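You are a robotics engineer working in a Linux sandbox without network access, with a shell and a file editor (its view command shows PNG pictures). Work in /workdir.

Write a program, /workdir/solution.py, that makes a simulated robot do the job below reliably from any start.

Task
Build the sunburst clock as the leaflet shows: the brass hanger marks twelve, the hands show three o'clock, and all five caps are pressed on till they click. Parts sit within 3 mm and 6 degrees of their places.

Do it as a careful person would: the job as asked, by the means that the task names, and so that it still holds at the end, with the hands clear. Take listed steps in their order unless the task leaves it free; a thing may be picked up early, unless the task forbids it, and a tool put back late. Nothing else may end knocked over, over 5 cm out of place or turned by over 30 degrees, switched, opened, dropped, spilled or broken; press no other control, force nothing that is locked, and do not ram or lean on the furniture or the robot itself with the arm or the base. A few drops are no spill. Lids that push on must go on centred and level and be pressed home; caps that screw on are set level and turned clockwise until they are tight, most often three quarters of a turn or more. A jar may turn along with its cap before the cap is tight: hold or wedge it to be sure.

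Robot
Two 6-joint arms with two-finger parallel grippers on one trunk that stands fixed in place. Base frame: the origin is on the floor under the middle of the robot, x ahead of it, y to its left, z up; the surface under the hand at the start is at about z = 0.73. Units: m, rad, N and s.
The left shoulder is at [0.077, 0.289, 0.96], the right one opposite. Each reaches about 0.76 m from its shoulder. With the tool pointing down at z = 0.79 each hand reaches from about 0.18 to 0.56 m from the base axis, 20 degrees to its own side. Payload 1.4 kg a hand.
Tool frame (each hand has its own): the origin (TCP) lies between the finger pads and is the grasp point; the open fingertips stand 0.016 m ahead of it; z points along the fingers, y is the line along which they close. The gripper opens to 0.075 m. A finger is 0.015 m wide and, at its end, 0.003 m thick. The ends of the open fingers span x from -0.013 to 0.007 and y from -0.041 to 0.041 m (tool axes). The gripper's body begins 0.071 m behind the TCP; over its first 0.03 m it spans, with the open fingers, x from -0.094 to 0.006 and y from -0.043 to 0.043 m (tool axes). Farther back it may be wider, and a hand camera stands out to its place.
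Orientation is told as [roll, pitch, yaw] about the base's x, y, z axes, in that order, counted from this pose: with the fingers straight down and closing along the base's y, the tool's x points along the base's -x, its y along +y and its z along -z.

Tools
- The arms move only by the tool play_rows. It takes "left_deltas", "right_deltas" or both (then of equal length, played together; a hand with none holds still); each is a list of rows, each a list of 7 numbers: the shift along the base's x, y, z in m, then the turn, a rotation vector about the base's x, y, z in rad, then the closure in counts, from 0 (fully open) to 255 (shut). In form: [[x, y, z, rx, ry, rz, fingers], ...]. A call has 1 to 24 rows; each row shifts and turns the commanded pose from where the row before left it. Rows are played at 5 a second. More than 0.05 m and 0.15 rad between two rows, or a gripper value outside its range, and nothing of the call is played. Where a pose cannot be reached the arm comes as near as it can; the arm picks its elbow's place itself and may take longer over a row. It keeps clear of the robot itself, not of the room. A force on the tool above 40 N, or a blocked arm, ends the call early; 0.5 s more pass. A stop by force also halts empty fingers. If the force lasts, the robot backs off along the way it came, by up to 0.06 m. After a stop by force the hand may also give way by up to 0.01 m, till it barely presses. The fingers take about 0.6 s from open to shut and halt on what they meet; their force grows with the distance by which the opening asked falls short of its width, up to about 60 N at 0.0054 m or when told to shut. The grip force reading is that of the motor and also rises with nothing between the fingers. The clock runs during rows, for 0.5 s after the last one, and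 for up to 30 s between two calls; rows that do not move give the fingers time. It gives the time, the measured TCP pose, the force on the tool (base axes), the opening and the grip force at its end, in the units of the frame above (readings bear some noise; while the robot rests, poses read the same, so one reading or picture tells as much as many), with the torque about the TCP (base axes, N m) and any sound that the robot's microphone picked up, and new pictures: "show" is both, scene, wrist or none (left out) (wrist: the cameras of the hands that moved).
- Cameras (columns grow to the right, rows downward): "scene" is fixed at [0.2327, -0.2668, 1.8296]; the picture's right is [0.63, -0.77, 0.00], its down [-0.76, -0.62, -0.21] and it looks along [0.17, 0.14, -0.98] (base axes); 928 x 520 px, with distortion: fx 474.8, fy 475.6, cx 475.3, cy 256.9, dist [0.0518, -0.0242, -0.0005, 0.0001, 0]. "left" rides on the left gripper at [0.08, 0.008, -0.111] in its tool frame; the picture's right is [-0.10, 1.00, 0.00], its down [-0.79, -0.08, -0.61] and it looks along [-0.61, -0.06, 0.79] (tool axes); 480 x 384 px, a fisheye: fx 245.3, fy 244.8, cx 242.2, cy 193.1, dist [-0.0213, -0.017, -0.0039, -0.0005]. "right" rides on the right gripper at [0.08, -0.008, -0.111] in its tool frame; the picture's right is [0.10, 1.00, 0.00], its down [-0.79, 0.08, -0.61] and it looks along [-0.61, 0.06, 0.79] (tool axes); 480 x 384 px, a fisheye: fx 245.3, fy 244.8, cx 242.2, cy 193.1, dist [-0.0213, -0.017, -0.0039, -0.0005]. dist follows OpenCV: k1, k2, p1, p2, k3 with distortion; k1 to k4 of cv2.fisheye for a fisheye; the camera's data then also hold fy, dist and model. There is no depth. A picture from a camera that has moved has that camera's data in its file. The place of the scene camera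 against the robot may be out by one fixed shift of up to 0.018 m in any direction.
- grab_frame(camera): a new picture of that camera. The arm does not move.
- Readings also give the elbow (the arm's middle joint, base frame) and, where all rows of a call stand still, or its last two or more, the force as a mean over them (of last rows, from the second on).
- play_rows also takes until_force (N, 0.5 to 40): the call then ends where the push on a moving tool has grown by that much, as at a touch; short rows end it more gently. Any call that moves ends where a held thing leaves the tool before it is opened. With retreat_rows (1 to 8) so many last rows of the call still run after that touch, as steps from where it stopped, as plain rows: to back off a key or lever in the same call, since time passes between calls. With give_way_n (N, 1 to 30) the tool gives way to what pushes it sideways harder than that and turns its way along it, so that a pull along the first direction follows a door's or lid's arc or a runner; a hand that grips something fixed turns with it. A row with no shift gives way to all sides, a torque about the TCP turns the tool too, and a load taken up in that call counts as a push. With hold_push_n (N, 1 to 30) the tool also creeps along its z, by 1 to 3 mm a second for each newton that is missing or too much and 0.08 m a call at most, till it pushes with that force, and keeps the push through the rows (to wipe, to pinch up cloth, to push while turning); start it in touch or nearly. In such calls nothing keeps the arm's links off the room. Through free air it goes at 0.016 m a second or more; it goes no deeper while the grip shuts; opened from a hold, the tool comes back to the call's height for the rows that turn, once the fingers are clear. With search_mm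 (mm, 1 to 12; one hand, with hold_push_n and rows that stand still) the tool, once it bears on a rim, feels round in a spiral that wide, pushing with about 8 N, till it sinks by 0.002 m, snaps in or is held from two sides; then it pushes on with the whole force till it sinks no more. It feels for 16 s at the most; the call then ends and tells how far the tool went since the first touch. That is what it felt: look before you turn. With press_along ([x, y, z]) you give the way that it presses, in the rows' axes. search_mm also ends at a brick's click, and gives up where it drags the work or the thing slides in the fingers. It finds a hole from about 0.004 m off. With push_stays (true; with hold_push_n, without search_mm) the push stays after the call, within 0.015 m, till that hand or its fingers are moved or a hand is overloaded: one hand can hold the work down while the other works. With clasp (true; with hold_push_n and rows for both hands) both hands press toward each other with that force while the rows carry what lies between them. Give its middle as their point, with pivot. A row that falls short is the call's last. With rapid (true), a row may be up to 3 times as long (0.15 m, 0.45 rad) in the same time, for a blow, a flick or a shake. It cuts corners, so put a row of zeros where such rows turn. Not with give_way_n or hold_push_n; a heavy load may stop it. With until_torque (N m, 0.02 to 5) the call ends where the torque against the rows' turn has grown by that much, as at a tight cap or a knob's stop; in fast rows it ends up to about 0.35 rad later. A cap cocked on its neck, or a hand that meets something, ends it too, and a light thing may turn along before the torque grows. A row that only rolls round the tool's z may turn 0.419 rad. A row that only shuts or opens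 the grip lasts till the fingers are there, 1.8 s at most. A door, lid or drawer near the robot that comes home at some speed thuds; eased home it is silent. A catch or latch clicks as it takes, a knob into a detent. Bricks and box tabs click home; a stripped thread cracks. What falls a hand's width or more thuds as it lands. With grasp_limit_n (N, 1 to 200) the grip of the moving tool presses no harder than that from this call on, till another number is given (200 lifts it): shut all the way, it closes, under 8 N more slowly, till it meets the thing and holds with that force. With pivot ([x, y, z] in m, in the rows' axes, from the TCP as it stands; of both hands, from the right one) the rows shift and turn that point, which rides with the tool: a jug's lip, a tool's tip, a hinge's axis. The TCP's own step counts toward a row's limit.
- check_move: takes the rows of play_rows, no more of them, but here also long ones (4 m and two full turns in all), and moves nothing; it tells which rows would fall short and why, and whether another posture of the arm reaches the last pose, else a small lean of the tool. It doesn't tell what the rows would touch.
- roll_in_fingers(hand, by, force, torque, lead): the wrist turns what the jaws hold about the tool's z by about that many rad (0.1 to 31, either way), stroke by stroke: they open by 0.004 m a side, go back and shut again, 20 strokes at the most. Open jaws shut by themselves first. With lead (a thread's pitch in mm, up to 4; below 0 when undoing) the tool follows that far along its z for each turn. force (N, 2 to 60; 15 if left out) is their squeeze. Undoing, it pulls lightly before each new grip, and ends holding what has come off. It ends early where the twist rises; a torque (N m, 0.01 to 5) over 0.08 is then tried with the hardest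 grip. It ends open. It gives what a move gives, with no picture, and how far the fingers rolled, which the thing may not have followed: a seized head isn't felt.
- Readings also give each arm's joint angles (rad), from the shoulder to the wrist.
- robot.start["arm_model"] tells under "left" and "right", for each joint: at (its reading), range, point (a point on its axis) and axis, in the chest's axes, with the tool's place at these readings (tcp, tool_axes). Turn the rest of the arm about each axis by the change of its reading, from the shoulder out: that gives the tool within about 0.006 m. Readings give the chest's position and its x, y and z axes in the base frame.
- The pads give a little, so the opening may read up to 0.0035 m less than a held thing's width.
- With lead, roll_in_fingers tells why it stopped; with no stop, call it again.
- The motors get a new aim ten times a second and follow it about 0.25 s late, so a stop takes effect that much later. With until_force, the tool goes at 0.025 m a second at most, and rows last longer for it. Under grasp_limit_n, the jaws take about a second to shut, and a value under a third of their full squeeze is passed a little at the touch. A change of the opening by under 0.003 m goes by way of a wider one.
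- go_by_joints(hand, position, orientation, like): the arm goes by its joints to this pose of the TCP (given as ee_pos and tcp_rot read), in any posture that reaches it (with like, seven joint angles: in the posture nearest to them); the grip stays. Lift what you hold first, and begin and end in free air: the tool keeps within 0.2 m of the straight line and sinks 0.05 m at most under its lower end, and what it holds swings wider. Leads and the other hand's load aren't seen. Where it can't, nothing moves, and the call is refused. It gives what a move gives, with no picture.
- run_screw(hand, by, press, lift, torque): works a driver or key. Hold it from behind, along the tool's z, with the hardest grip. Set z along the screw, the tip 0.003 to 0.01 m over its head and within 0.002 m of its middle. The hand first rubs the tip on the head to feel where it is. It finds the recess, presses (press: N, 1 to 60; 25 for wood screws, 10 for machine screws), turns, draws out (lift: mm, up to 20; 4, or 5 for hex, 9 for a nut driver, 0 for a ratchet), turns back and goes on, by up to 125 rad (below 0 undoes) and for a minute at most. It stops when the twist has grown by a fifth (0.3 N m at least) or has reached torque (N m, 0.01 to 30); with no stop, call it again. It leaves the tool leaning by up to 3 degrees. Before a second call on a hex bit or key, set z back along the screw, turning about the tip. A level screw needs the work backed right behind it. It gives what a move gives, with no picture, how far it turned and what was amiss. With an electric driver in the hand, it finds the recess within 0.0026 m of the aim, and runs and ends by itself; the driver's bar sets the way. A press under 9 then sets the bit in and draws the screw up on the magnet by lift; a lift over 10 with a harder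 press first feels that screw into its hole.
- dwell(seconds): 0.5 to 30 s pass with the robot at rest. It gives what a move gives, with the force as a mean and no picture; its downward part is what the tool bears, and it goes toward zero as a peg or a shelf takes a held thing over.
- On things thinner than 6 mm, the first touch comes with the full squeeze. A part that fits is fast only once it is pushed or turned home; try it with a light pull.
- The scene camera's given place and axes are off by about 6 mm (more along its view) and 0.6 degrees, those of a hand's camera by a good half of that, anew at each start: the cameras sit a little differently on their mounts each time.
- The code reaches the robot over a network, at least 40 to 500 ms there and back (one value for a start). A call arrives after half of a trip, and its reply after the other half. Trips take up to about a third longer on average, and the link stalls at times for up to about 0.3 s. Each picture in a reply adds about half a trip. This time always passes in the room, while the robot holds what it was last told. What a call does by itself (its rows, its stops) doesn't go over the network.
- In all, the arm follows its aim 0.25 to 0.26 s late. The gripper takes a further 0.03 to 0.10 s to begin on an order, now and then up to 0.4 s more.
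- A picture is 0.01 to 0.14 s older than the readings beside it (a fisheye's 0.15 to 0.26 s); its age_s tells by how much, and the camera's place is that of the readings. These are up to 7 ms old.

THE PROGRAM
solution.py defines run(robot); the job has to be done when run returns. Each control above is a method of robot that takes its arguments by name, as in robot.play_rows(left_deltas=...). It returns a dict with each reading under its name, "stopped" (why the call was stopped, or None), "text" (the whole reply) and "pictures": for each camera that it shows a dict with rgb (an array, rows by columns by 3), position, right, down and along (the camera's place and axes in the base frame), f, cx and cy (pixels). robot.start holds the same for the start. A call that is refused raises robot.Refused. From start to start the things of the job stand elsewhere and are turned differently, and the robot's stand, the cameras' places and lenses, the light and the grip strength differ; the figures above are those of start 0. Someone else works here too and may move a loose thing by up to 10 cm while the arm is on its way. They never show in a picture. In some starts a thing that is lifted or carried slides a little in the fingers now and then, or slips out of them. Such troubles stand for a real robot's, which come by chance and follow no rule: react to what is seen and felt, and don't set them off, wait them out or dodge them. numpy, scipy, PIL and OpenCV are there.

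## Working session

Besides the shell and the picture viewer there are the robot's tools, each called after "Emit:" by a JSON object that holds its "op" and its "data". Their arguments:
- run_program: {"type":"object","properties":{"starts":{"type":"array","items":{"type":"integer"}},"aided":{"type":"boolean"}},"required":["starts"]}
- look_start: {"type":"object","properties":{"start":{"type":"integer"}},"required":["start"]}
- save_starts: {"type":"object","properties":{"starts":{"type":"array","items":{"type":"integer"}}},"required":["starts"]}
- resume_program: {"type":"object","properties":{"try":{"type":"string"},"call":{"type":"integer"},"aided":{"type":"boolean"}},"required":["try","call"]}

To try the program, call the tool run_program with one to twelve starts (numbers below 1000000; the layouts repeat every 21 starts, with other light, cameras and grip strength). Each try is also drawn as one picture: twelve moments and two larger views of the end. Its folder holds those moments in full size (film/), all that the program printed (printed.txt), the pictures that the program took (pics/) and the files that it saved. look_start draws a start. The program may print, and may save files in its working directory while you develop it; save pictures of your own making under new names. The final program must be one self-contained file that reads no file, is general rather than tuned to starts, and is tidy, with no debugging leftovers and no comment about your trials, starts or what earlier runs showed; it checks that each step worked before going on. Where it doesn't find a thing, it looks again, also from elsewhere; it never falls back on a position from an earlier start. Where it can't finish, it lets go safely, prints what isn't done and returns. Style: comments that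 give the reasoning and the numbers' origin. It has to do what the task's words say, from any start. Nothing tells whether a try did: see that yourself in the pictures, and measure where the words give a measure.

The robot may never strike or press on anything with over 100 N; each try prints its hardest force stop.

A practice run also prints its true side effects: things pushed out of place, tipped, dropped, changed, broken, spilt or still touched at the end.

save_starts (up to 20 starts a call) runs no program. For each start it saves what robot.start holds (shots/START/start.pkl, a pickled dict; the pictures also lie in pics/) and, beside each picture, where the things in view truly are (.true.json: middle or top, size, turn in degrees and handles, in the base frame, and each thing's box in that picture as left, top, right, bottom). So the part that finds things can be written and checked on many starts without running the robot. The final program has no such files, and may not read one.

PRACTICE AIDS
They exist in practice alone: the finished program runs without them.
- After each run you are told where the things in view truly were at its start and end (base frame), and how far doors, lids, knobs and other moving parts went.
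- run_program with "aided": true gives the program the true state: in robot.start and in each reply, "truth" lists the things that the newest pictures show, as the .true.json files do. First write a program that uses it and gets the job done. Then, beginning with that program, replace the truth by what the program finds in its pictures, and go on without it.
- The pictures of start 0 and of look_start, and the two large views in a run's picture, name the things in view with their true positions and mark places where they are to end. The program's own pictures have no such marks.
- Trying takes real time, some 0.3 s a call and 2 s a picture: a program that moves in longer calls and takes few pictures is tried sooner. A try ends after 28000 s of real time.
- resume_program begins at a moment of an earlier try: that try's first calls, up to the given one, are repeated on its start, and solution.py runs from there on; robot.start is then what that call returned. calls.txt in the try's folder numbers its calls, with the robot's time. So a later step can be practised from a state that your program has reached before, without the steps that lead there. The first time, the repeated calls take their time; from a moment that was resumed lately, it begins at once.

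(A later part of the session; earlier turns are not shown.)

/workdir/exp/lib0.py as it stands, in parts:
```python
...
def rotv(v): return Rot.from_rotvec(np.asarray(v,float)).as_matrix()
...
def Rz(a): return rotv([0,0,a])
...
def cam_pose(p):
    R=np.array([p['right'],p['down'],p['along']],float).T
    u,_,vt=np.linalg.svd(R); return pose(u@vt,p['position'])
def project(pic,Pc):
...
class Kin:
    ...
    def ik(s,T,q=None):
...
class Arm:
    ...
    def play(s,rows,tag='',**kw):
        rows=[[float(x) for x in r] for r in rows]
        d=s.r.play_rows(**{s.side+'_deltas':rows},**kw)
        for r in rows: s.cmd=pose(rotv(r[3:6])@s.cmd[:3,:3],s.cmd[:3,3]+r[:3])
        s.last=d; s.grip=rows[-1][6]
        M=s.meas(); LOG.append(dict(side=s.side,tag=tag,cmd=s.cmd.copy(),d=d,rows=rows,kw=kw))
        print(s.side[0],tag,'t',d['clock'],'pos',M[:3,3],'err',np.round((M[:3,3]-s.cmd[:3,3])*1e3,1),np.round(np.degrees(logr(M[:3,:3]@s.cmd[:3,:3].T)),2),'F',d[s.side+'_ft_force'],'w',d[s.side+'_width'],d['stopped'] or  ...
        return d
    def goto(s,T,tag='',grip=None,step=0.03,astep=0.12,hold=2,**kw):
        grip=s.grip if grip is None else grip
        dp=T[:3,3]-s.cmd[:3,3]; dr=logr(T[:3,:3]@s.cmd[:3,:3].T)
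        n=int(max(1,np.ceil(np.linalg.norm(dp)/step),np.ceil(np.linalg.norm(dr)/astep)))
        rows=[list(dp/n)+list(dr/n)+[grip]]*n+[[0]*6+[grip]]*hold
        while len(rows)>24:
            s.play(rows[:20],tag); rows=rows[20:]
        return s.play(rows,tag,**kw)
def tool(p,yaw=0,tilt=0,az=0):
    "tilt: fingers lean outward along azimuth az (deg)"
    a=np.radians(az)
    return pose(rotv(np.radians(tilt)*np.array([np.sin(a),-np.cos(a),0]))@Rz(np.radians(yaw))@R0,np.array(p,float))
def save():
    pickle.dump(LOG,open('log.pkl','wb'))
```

```bash
cd /workdir; ls runs/004_start7 runs/004_start7/pics | head -60 | tr '\n' ' '; head -36 runs/004_start7/printed.txt | cut -c1-700; head -5 runs/004_start7/calls.txt
```

```text
runs/004_start7: calls.txt film film.png log.pkl pics printed.txt solution.py  runs/004_start7/pics: 000_left.json 000_left.png 000_right.json 000_right.png 000_scene.json 000_scene.png 003_left.json 003_left.png 004_right.json 004_right.png 004_scene.json 004_scene.png 005_right.json 005_right.png 035_right.json 035_right.png 036_right.json 036_right.png 037_right.json 037_right.png 039_right.json 039_right.png 040_right.json 040_right.png 042_right.json 042_right.png 043_right.json 043_right.png 044_right.json 044_right.png 046_right.json 046_right.png 047_right.json 047_right.png 050_right.json 050_right.png 051_right.json 051_right.png 051_scene.json 051_scene.png 052_left.json 052_left.png 053_left.json 053_left.png 053_scene.json 053_scene.png ['stopped', 'text', 'clock', 'left_ee_pos', 'left_tcp_rot', 'left_ft_force', 'left_torque', 'left_width', 'left_grasp_force', 'left_joint angles', 'left_elbow', 'right_ee_pos', 'right_tcp_rot', 'right_ft_force', 'right_torque', 'right_width', 'right_grasp_force', 'right_joint angles', 'right_elbow', 'chest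 position', 'chest axes', 'truth', 'pictures', 'arm_model'] ['Refused', 'start']
r zero t 1.5 pos [ 0.2665 -0.4563  1.0041] err [0.2 0.1 0. ] [0. 0. 0.] F [0.8, 0.4, -0.2] w 0.0751 
r zero t 2.5 pos [ 0.2665 -0.4563  1.0041] err [0.2 0.1 0. ] [0. 0. 0.] F [0.1, -0.4, 0.3] w 0.0751 
l l t 4.3 pos [0.3973 0.2475 0.9029] err [-2.7 -2.5  2.9] [-0.29 -0.11 -0.  ] F [-1.8, -1.2, 0.2] w 0.0751 
r high t 7.7 pos [ 0.4587 -0.1864  0.9022] err [-1.3 -1.4  2.2] [ 0.29 -0.4   0.12] F [-8.3, -1.4, -1.7] w 0.0751 
[('padauk clock wedge', [0.48, 0.277, 0.737]), ('maple clock wedge', [0.377, -0.536, 0.746]), ('walnut clock wedge', [0.329, -0.02, 0.747]), ('padauk clock wedge', [0.483, -0.452, 0.746]), ('maple clock wedge', [0.661, 0.089, 0.74]), ('walnut clock wedge', [0.307, -0.454, 0.743]), ('padauk clock wedge', [0.377, 0.072, 0.746]), ('maple clock wedge', [0.393, -0.636, 0.737]), ('walnut clock wedge', [0.439, 0.152, 0.746]), ('padauk clock wedge', [0.51, -0.625, 0.74]), ('maple clock wedge', [0.49, 0.016, 0.746]), ('walnut clock wedge', [0.442, -0.362, 0.746]), ('clock rosette', [0.632, -0.397, 0.742]), ('short hour hand', [0.565, -0.418, 0.75]), ('long minute hand', [0.597, -0.518, 0.75]), ('bras
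r mid t 9.4 pos [ 0.4615 -0.1855  0.8461] err [ 1.5 -0.5  6.1] [ 0.4  -0.57  0.12] F [1.9, -0.3, 1.1] w 0.0751 
r x+1 t 10.3 pos [ 0.4615 -0.1855  0.8453] err [ 0.5 -0.5  5.3] [ 0.29 -0.4   0.12] F [-2.7, -1.6, 0.9] w 0.0751 
r x+1 t 11.1 pos [ 0.4612 -0.1856  0.8435] err [-0.8 -0.6  3.5] [ 0.29 -0.23  0.12] F [-5.9, -2.3, 0.7] w 0.0751 
r x+1 t 11.8 pos [ 0.4617 -0.1856  0.8423] err [-1.3 -0.6  2.3] [ 0.29 -0.11  0.11] F [-9.3, -3.6, -0.8] w 0.0751 
r x+1 t 12.6 pos [ 0.4618 -0.1855  0.8425] err [-2.2 -0.5  2.5] [ 0.29 -0.11  0.11] F [-6.4, -1.4, -0.1] w 0.0751 
r x-1 t 13.4 pos [ 0.4618 -0.1855  0.8425] err [-1.2 -0.5  2.5] [ 0.29 -0.11  0.11] F [-5.5, -1.9, -0.4] w 0.0751 
r x-1 t 14.2 pos [ 0.4618 -0.1857  0.8426] err [-0.2 -0.7  2.6] [ 0.29 -0.23  0.12] F [-0.4, -0.4, 1.3] w 0.0751 
r x-1 t 15.0 pos [ 0.4617 -0.1855  0.8425] err [ 0.7 -0.5  2.5] [ 0.29 -0.23  0.12] F [1.0, -0.8, 0.7] w 0.0751 
r x-1 t 15.8 pos [ 0.461  -0.1857  0.8409] err [ 1.  -0.7  0.9] [ 0.17 -0.11  0.11] F [3.0, 0.1, 0.7] w 0.0751 
r y+1 t 16.6 pos [ 0.4608 -0.1852  0.8409] err [ 0.8 -1.2  0.9] [0.17 0.   0.11] F [1.1, -0.9, 0.8] w 0.0751 
r y+1 t 17.3 pos [ 0.4606 -0.1846  0.841 ] err [ 0.6 -1.6  1. ] [0.17 0.   0.11] F [0.9, -0.4, 0.4] w 0.0751 
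r y+1 t 18.1 pos [ 0.4602 -0.1839  0.841 ] err [ 0.2 -1.9  1. ] [0.17 0.   0.11] F [1.5, -0.6, -0.5] w 0.0751 
r y+1 t 18.9 pos [ 0.46   -0.1826  0.841 ] err [ 0.  -1.6  1. ] [0.17 0.   0.11] F [-1.2, -0.4, 1.3] w 0.0751 
r y-1 t 19.7 pos [ 0.46   -0.1827  0.841 ] err [ 0.  -0.7  1. ] [0.17 0.   0.11] F [1.9, 1.2, -0.1] w 0.0751 
r y-1 t 20.5 pos [ 0.4601 -0.183   0.8411] err [ 0.1 -0.   1.1] [ 0.17 -0.11  0.11] F [5.5, 0.5, 0.8] w 0.0751 
r y-1 t 21.3 pos [ 0.4603 -0.1838  0.8407] err [0.3 0.2 0.7] [ 0.17  0.   -0.  ] F [1.8, 0.7, 0.5] w 0.0751 
r y-1 t 22.1 pos [ 0.4603 -0.1841  0.8407] err [0.3 0.9 0.7] [ 0.17  0.   -0.  ] F [2.3, 0.2, 1.4] w 0.0751 
r z+1 t 22.9 pos [ 0.4603 -0.1843  0.8408] err [ 0.3  0.7 -0.2] [ 0.23 -0.   -0.11] F [0.8, 0.9, -0.5] w 0.0751 
r z+1 t 23.6 pos [ 0.4603 -0.1842  0.841 ] err [ 0.3  0.8 -1. ] [ 0.23 -0.   -0.11] F [1.5, 0.6, -0.9] w 0.0751 
r z+1 t 24.4 pos [ 0.4603 -0.1842  0.8411] err [ 0.3  0.8 -1.9] [ 0.23 -0.   -0.11] F [0.2, 0.4, -0.8] w 0.0751 
r z+1 t 25.2 pos [ 0.4599 -0.1844  0.8412] err [-0.1  0.6 -2.8] [ 0.23  0.11 -0.11] F [0.4, -0.4, -0.7] w 0.0751 
r z-1 t 26.0 pos [ 0.4599 -0.1844  0.8411] err [-0.1  0.6 -1.9] [ 0.23  0.11 -0.11] F [2.7, 0.0, 0.1] w 0.0751 
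r z-1 t 26.8 pos [ 0.46   -0.1847  0.841 ] err [ 0.   0.3 -1. ] [ 0.23  0.11 -0.11] F [0.4, 0.8, 0.3] w 0.0751 
r z-1 t 27.6 pos [ 0.46   -0.1845  0.8408] err [ 0.   0.5 -0.2] [ 0.23 -0.   -0.11] F [3.0, 0.6, 0.3] w 0.0751 
r z-1 t 28.4 pos [ 0.46   -0.1845  0.8408] err [0.  0.5 0.8] [ 0.23 -0.   -0.11] F [2.3, 1.1, 1.0] w 0.0751 
r zero t 30.0 pos [ 0.4599 -0.1845  0.8407] err [-0.1  0.5  0.7] [ 0.23  0.11 -0.11] F [3.4, 0.5, 2.0] w 0.0751 
r yaw45 t 32.4 pos [ 0.4599 -0.1872  0.8369] err [-0.1 -2.2 -3.1] [ 0.    0.57 -0.88] F [5.0, 1.2, 0.2] w 0.0751 
r yaw90 t 34.8 pos [ 0.4587 -0.1862  0.835 ] err [-1.3 -1.2 -5. ] [-0.17  0.98 -0.79] F [6.0, 1.8, -0.3] w 0.0751 
r yaw-45 t 39.8 pos [ 0.458  -0.1837  0.835 ] err [-2.   1.3 -5. ] [-0.05  0.77  0.71] F [6.1, 1.8, -1.2] w 0.0751 
r yaw-90 t 42.3 pos [ 0.4586 -0.1847  0.8359] err [-1.4  0.3 -4.1] [-0.12  0.8   0.39] F [5.5, 0.4, -0.5] w 0.0751 
1 1.5 s play_rows
2 2.5 s play_rows
3 4.3 s play_rows
4 7.7 s play_rows
5 9.4 s play_rows
```

```bash
cd /workdir; cat > exp/mont.py <<'EOF'
import sys,cv2,numpy as np,os
# mont.py out cols scale [crop x0,y0,x1,y1] files...
out,cols,sc=sys.argv[1],int(sys.argv[2]),float(sys.argv[3]); fs=sys.argv[4:]; crop=None
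if ',' in fs[0]: crop=list(map(int,fs[0].split(','))); fs=fs[1:]
ims=[]
for f in fs:
    im=cv2.imread(f)
    if crop: im=im[crop[1]:crop[3],crop[0]:crop[2]]
    im=cv2.resize(im,None,fx=sc,fy=sc,interpolation=cv2.INTER_CUBIC)
    if ims and im.shape!=ims[0].shape: im=cv2.resize(im,ims[0].shape[1::-1])
    cv2.putText(im,os.path.basename(f)[:-4],(5,18),0,0.55,(0,255,0),1); ims.append(im)
while len(ims)%cols: ims.append(ims[0]*0)
cv2.imwrite(out,np.vstack([np.hstack(ims[i:i+cols]) for i in range(0,len(ims),cols)]))
EOF
cd runs/004_start7/pics; python3 /workdir/exp/mont.py /workdir/view/a.png 3 1.3 004_right.png 005_right.png 036_right.png 039_right.png 042_right.png 044_right.png 046_right.png 051_right.png 053_left.png
```

```text
(no output)
```

View /workdir/view/a.png

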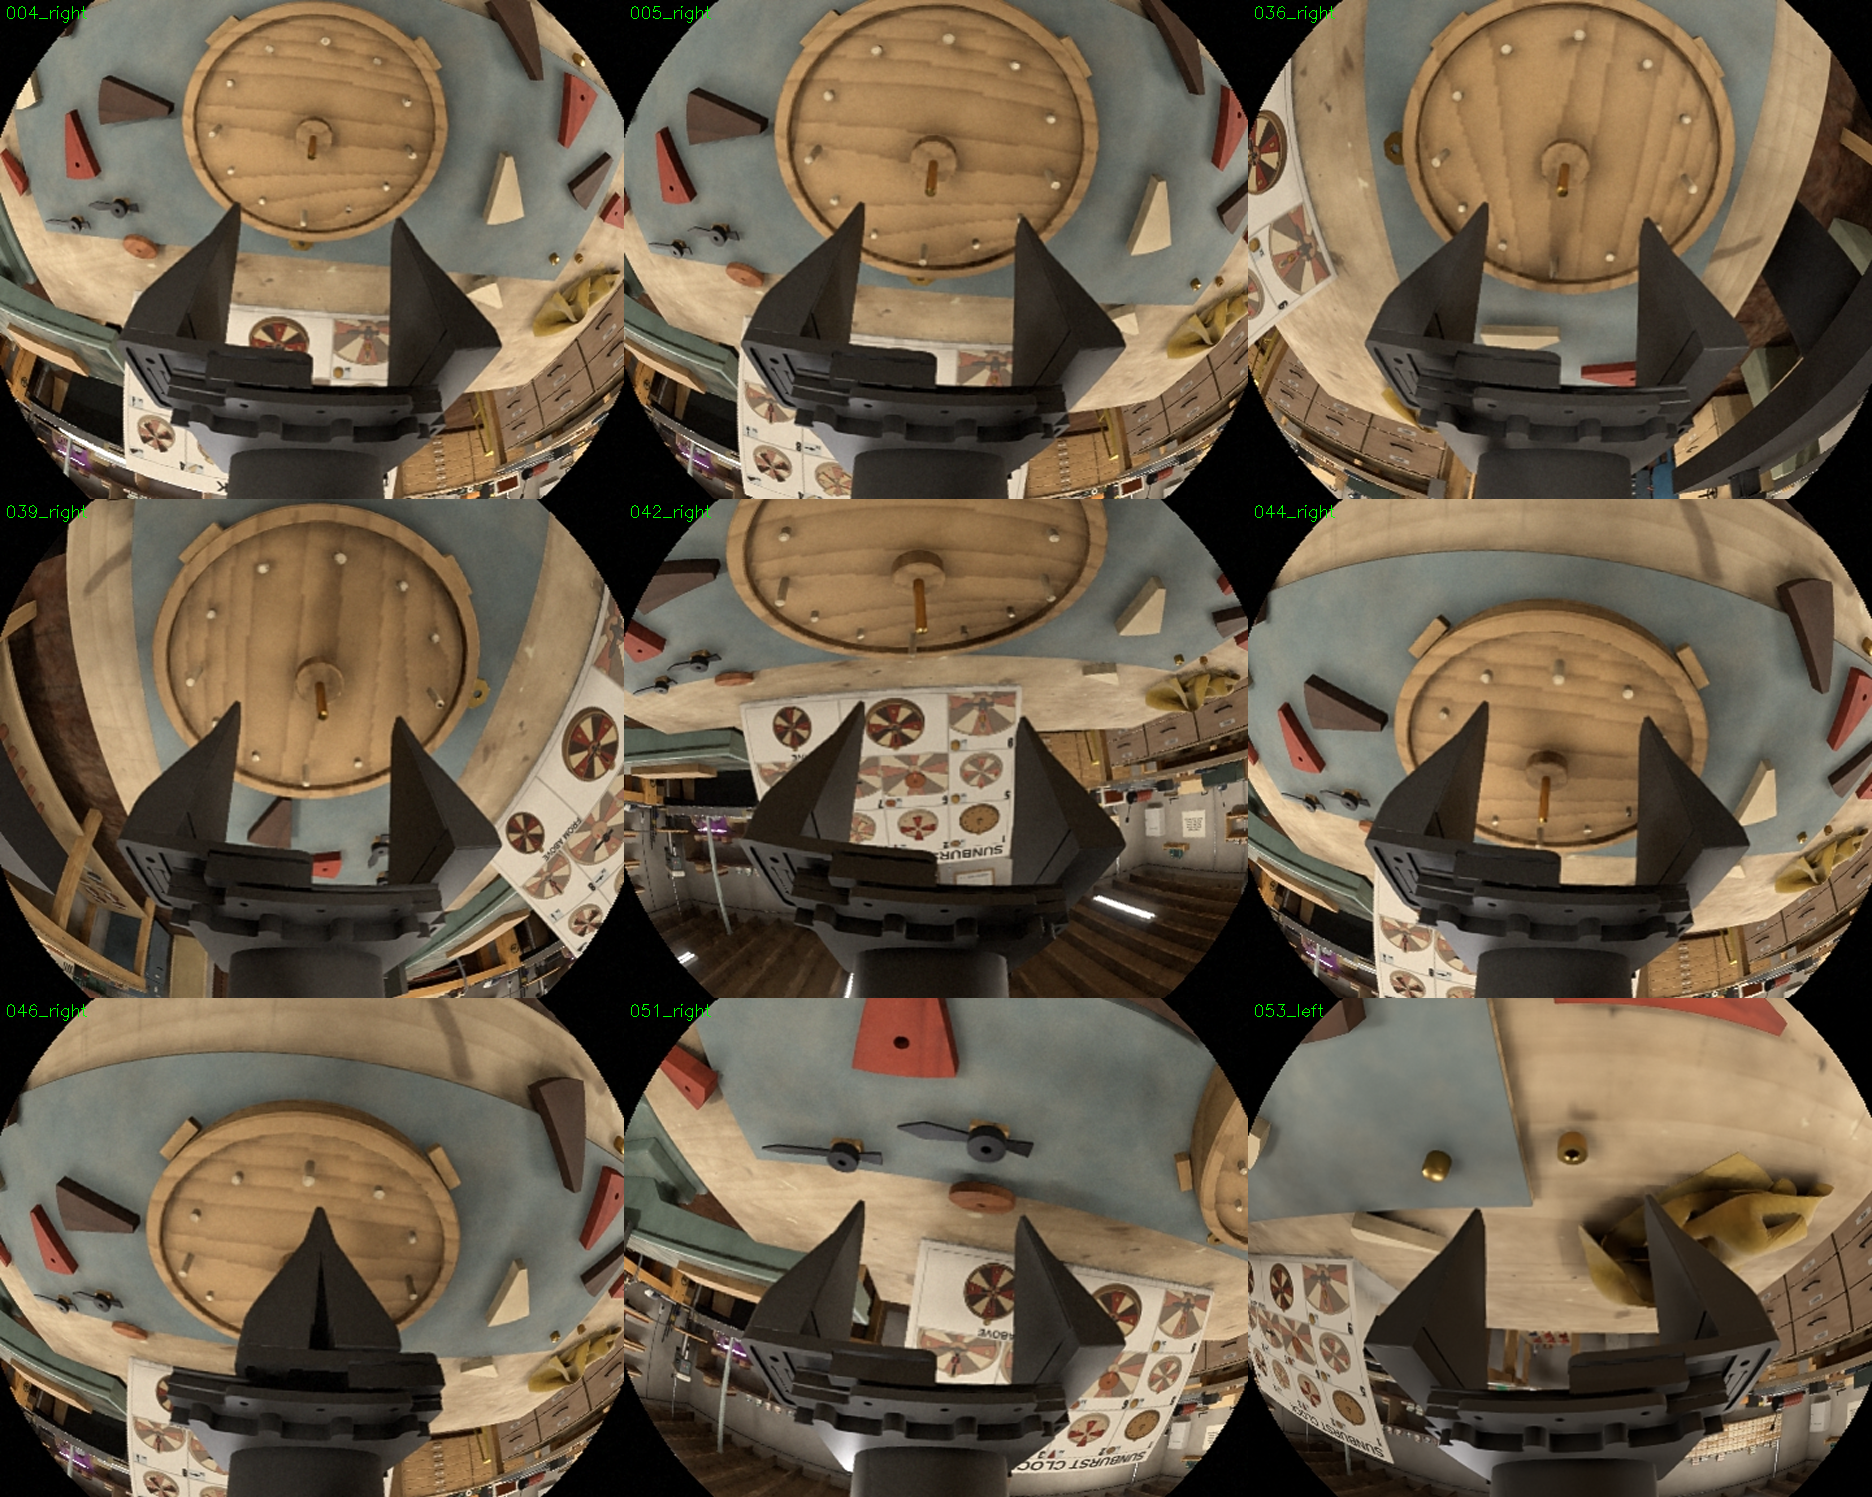

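```bash
cd /workdir/runs/004_start7/pics; python3 - <<'EOF'
import cv2,numpy as np
def z(f,x0,y0,x1,y1,s): return cv2.resize(cv2.imread(f)[y0:y1,x0:x1],None,fx=s,fy=s,interpolation=cv2.INTER_CUBIC)
a=z('039_right.png',110,0,390,240,5)
b=np.hstack([z('053_left.png',125,95,265,155,5),z('051_right.png',170,5,310,65,5)])
c=z('051_right.png',90,85,370,170,5)
cv2.imwrite('/workdir/view/a.png',np.vstack([a,b,c]))
EOF
```

```text
(no output)
```

View /workdir/view/a.png

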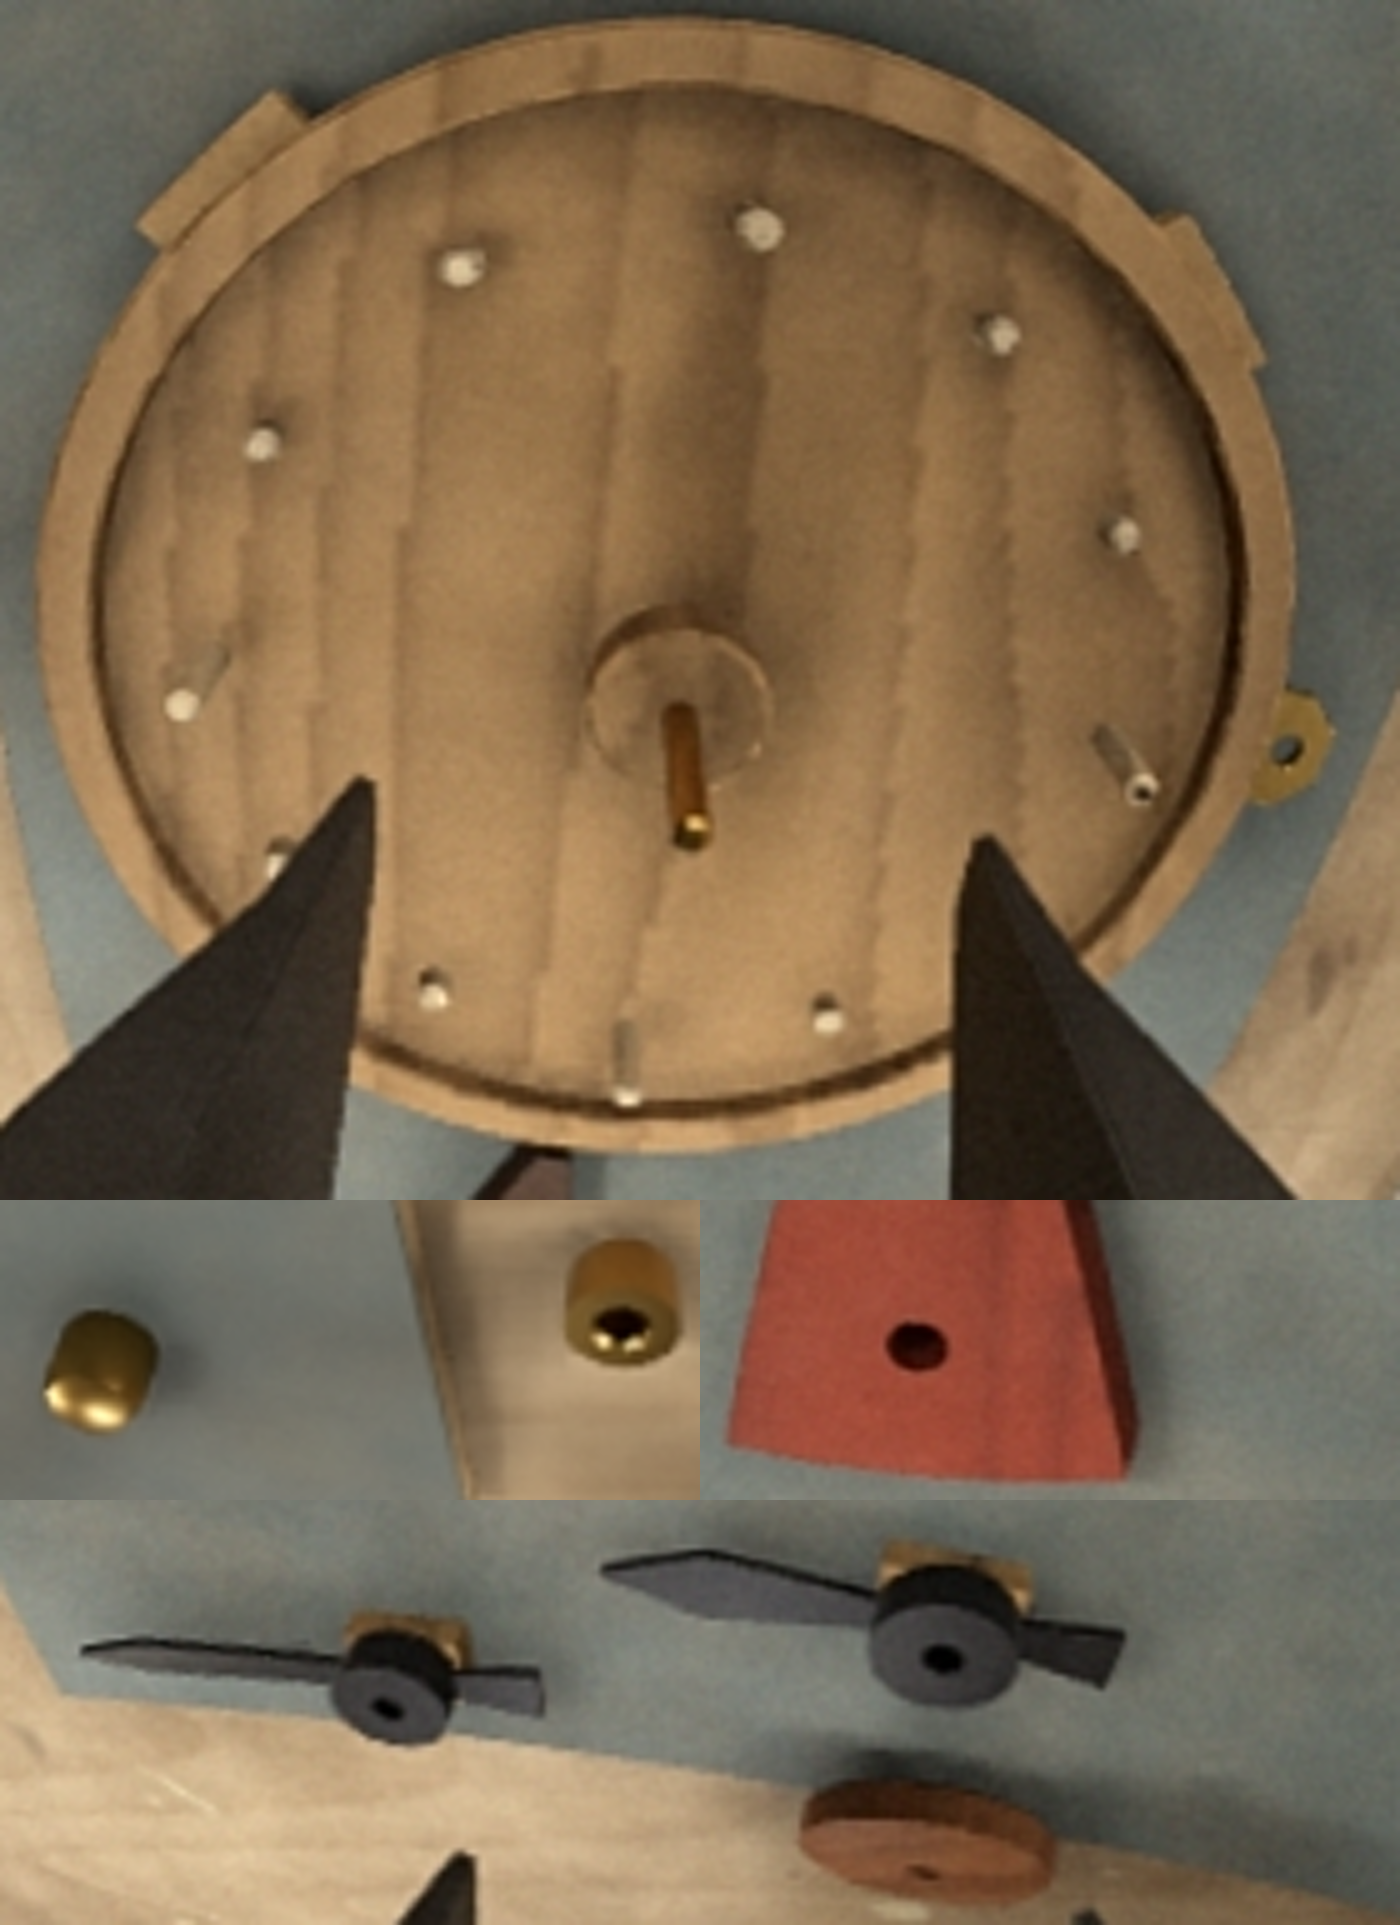

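```bash
cd /workdir; cat > exp/ba1.py <<'EOF'
import sys; sys.path.insert(0,'/workdir/exp')
from lib0 import *
from scipy.optimize import least_squares
np.set_printoptions(precision=4,suppress=True,linewidth=160)
L=pickle.load(open('/workdir/runs/004_start7/log.pkl','rb'))
P=[(e,e['d']['pictures']['right']) for e in L if 'right' in (e['d'].get('pictures') or {})]
def blobs(p):
    b=p['rgb'][:,:,2].astype(np.float32)
    d=cv2.GaussianBlur(b,(0,0),1.5)-cv2.GaussianBlur(b,(0,0),4)
    m=(d==cv2.dilate(d,np.ones((7,7))))&(d>10)
    out=[]
    for y,x in zip(*np.nonzero(m)):
        if 2<y<381 and 2<x<477:
            dx=(d[y,x-1]-d[y,x+1])/2/(d[y,x-1]+d[y,x+1]-2*d[y,x]); dy=(d[y-1,x]-d[y+1,x])/2/(d[y-1,x]+d[y+1,x]-2*d[y,x])
            out.append((x+dx,y+dy))
    return np.array(out)
def pins(m):
    a=-np.arange(12)*np.pi/6; tall=np.arange(12)%3==0
    r=np.where(tall,m[0],m[1]); return np.stack([r*np.cos(a),r*np.sin(a),np.where(tall,m[2],m[3])],1)
m=np.array([0.075,0.075,0.78,0.765]); C=np.array([0.462,-0.185,0])
data=[]
for e,p in P[:10]:
    B=blobs(p); T=cam_pose(p); X=pins(m)+C
    best=None
    for dx in np.arange(-.03,.03,.002):
      for dy in np.arange(-.03,.03,.002):
        for yaw in np.arange(-.12,.13,.04):
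          X=pins(m)@Rz(yaw).T+C+[dx,dy,0]
          uv=project(p,(X-T[:3,3])@T[:3,:3]); D=np.linalg.norm(uv[:,None]-B[None],axis=2)
          s=np.exp(-D.min(1)**2/50).sum()
          if best is None or s>best[0]: best=(s,dx,dy,yaw,D)
    D=best[4]; ok=D.min(1)<9
    print(e['tag'],np.array(best[:4]),ok.sum())
    if ok.sum()>=7: data.append((e,p,np.nonzero(ok)[0],B[D.argmin(1)][ok]))
def res(x):
    r=[]; X=pins(np.r_[0.075,x[0],x[1],0.765])+C
    for i,(e,p,idx,uv) in enumerate(data):
        T=cam_pose(p); v=x[2+6*i:8+6*i]
        R=rotv(v[3:])@T[:3,:3]; c=T[:3,3]+v[:3]
        r.append((project(p,(X[idx]-c)@R)-uv).ravel())
    return np.concatenate(r)
s=least_squares(res,np.r_[0.075,0.78,np.zeros(6*len(data))],loss='soft_l1',f_scale=0.3,x_scale=0.01)
print(s.x[:2],np.median(np.abs(s.fun)))
for i,(e,p,idx,uv) in enumerate(data):
    v=s.x[2+6*i:8+6*i]; T=cam_pose(p); tcp=np.array(e['d']['right_ee_pos'])
    print(e['tag'],'cam',v[:3]*1e3,'rot',np.degrees(v[3:]),'tcp',(T[:3,3]+v[:3]+rotv(v[3:])@(tcp-T[:3,3])-tcp)*1e3)
EOF
python3 exp/ba1.py
```

```text
high [ 8.3206 -0.008  -0.004   0.    ] 11
mid [ 8.7514 -0.006  -0.004   0.    ] 12
yaw45 [ 7.6544 -0.006  -0.008   0.    ] 11
yaw90 [ 8.5313 -0.004  -0.012  -0.04  ] 12
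yaw-45 [ 7.9484 -0.002  -0.004   0.    ] 11
yaw-90 [ 8.2772 -0.002  -0.002   0.    ] 11
tilt20 [ 9.9515 -0.006  -0.004   0.    ] 12
tilt40 [ 7.4956 -0.01   -0.004   0.    ] 9
near [ 8.4075 -0.008  -0.006  -0.04  ] 10
near low [ 6.9234 -0.008  -0.006   0.    ] 9
[0.0748 0.7769] 0.1972505605277135
high cam [ -3.2279   8.3071 -20.1989] rot [-1.3935 -3.7791  0.7314] tcp [  3.7766   6.7601 -14.8471]
mid cam [ -2.5223   6.3574 -16.1478] rot [-0.8481 -3.7385  0.6902] tcp [  4.4008   5.778  -10.7788]
yaw45 cam [ -3.8373  11.2869 -13.0593] rot [-0.5938 -3.9713  0.6594] tcp [ 3.0962 10.7676 -9.9434]
yaw90 cam [-6.7676 13.7718 -7.5936] rot [-0.1458 -3.8601  0.6415] tcp [-0.1629 13.4247 -8.1813]
yaw-45 cam [ -5.9959   6.5325 -16.4815] rot [-1.8249 -3.5087  1.0123] tcp [  1.5935   4.2083 -10.8562]
yaw-90 cam [-10.1819   5.1174 -12.5479] rot [-1.6628 -3.4495  0.8925] tcp [-2.3048  2.0999 -9.5352]
tilt20 cam [ -0.756    7.4951 -13.0008] rot [-1.1637 -4.0431 -0.1119] tcp [ 4.5827  5.7445 -5.268 ]
tilt40 cam [ 1.3899 10.0068 -6.4376] rot [-1.3796 -3.0412 -1.1183] tcp [3.4861 6.6524 0.0986]
near cam [  2.2213   6.7396 -14.9372] rot [-1.0471 -3.4528  0.9004] tcp [  8.6292   6.0747 -10.0351]
near low cam [  2.1767   6.8919 -15.4058] rot [-0.9834 -4.1815  0.6831] tcp [ 9.8896  6.0684 -9.3431]
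```

```bash
cd /workdir && cat > exp/e2.py <<'EOF'
def run(robot):
    np.set_printoptions(precision=4,suppress=True,linewidth=200)
    import os,socket
    t0=time.time(); print('host',socket.gethostname(),os.getcwd(),os.cpu_count(),t0)
    R=Arm(robot,'right'); L=Arm(robot,'left')
    rng=np.random.default_rng(int(abs(robot.start['left_ee_pos'][1])*1e4))
    L.goto(tool([0.28,0.42,0.96],20),'park')
    def tour(A,sy,ys,n):
        k=0
        for y in np.linspace(*ys,n):
            for _ in range(200):
                p=np.array([rng.uniform(0.33,0.6),y,rng.uniform(0.83,0.93)])
                az=np.degrees(np.arctan2(p[1]-sy,p[0]-0.06))
                T=tool(p,az+rng.uniform(-100,100),rng.uniform(-5,30),az)
                q,ep,er=A.kin.ik(T)
                if ep<1e-4 and er<1e-3 and q[2]>0.45 and (q-A.kin.rng[:,0]).min()>0.08 and (A.kin.rng[:,1]-q).min()>0.08: break
            A.goto(T,'cal',show='wrist',hold=3,step=0.04,astep=0.145)
    tour(R,-0.3,(-0.55,-0.3),6); tour(R,-0.3,(-0.26,-0.12),14); tour(R,-0.3,(-0.08,0.1),5)
    print('real',time.time()-t0)
    R.goto(tool([0.35,-0.05,0.93],30),'bg')
    R.goto(tool([0.40,-0.45,0.90],0),'bg')
    for g in (0,64,128,192,255):
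        R.play([[0]*6+[g]]*4,'open%d'%g,show='wrist')
    R.goto(tool([0.28,-0.45,0.96],-20),'park',grip=0)
    tour(L,0.3,(0.28,-0.2),16)
    print('real',time.time()-t0)
    L.goto(tool([0.30,0.30,0.93],0),'park')
    save()
EOF
cat exp/lib0.py exp/e2.py > solution.py; hostname
```

```text
bash: hostname: command not found
```

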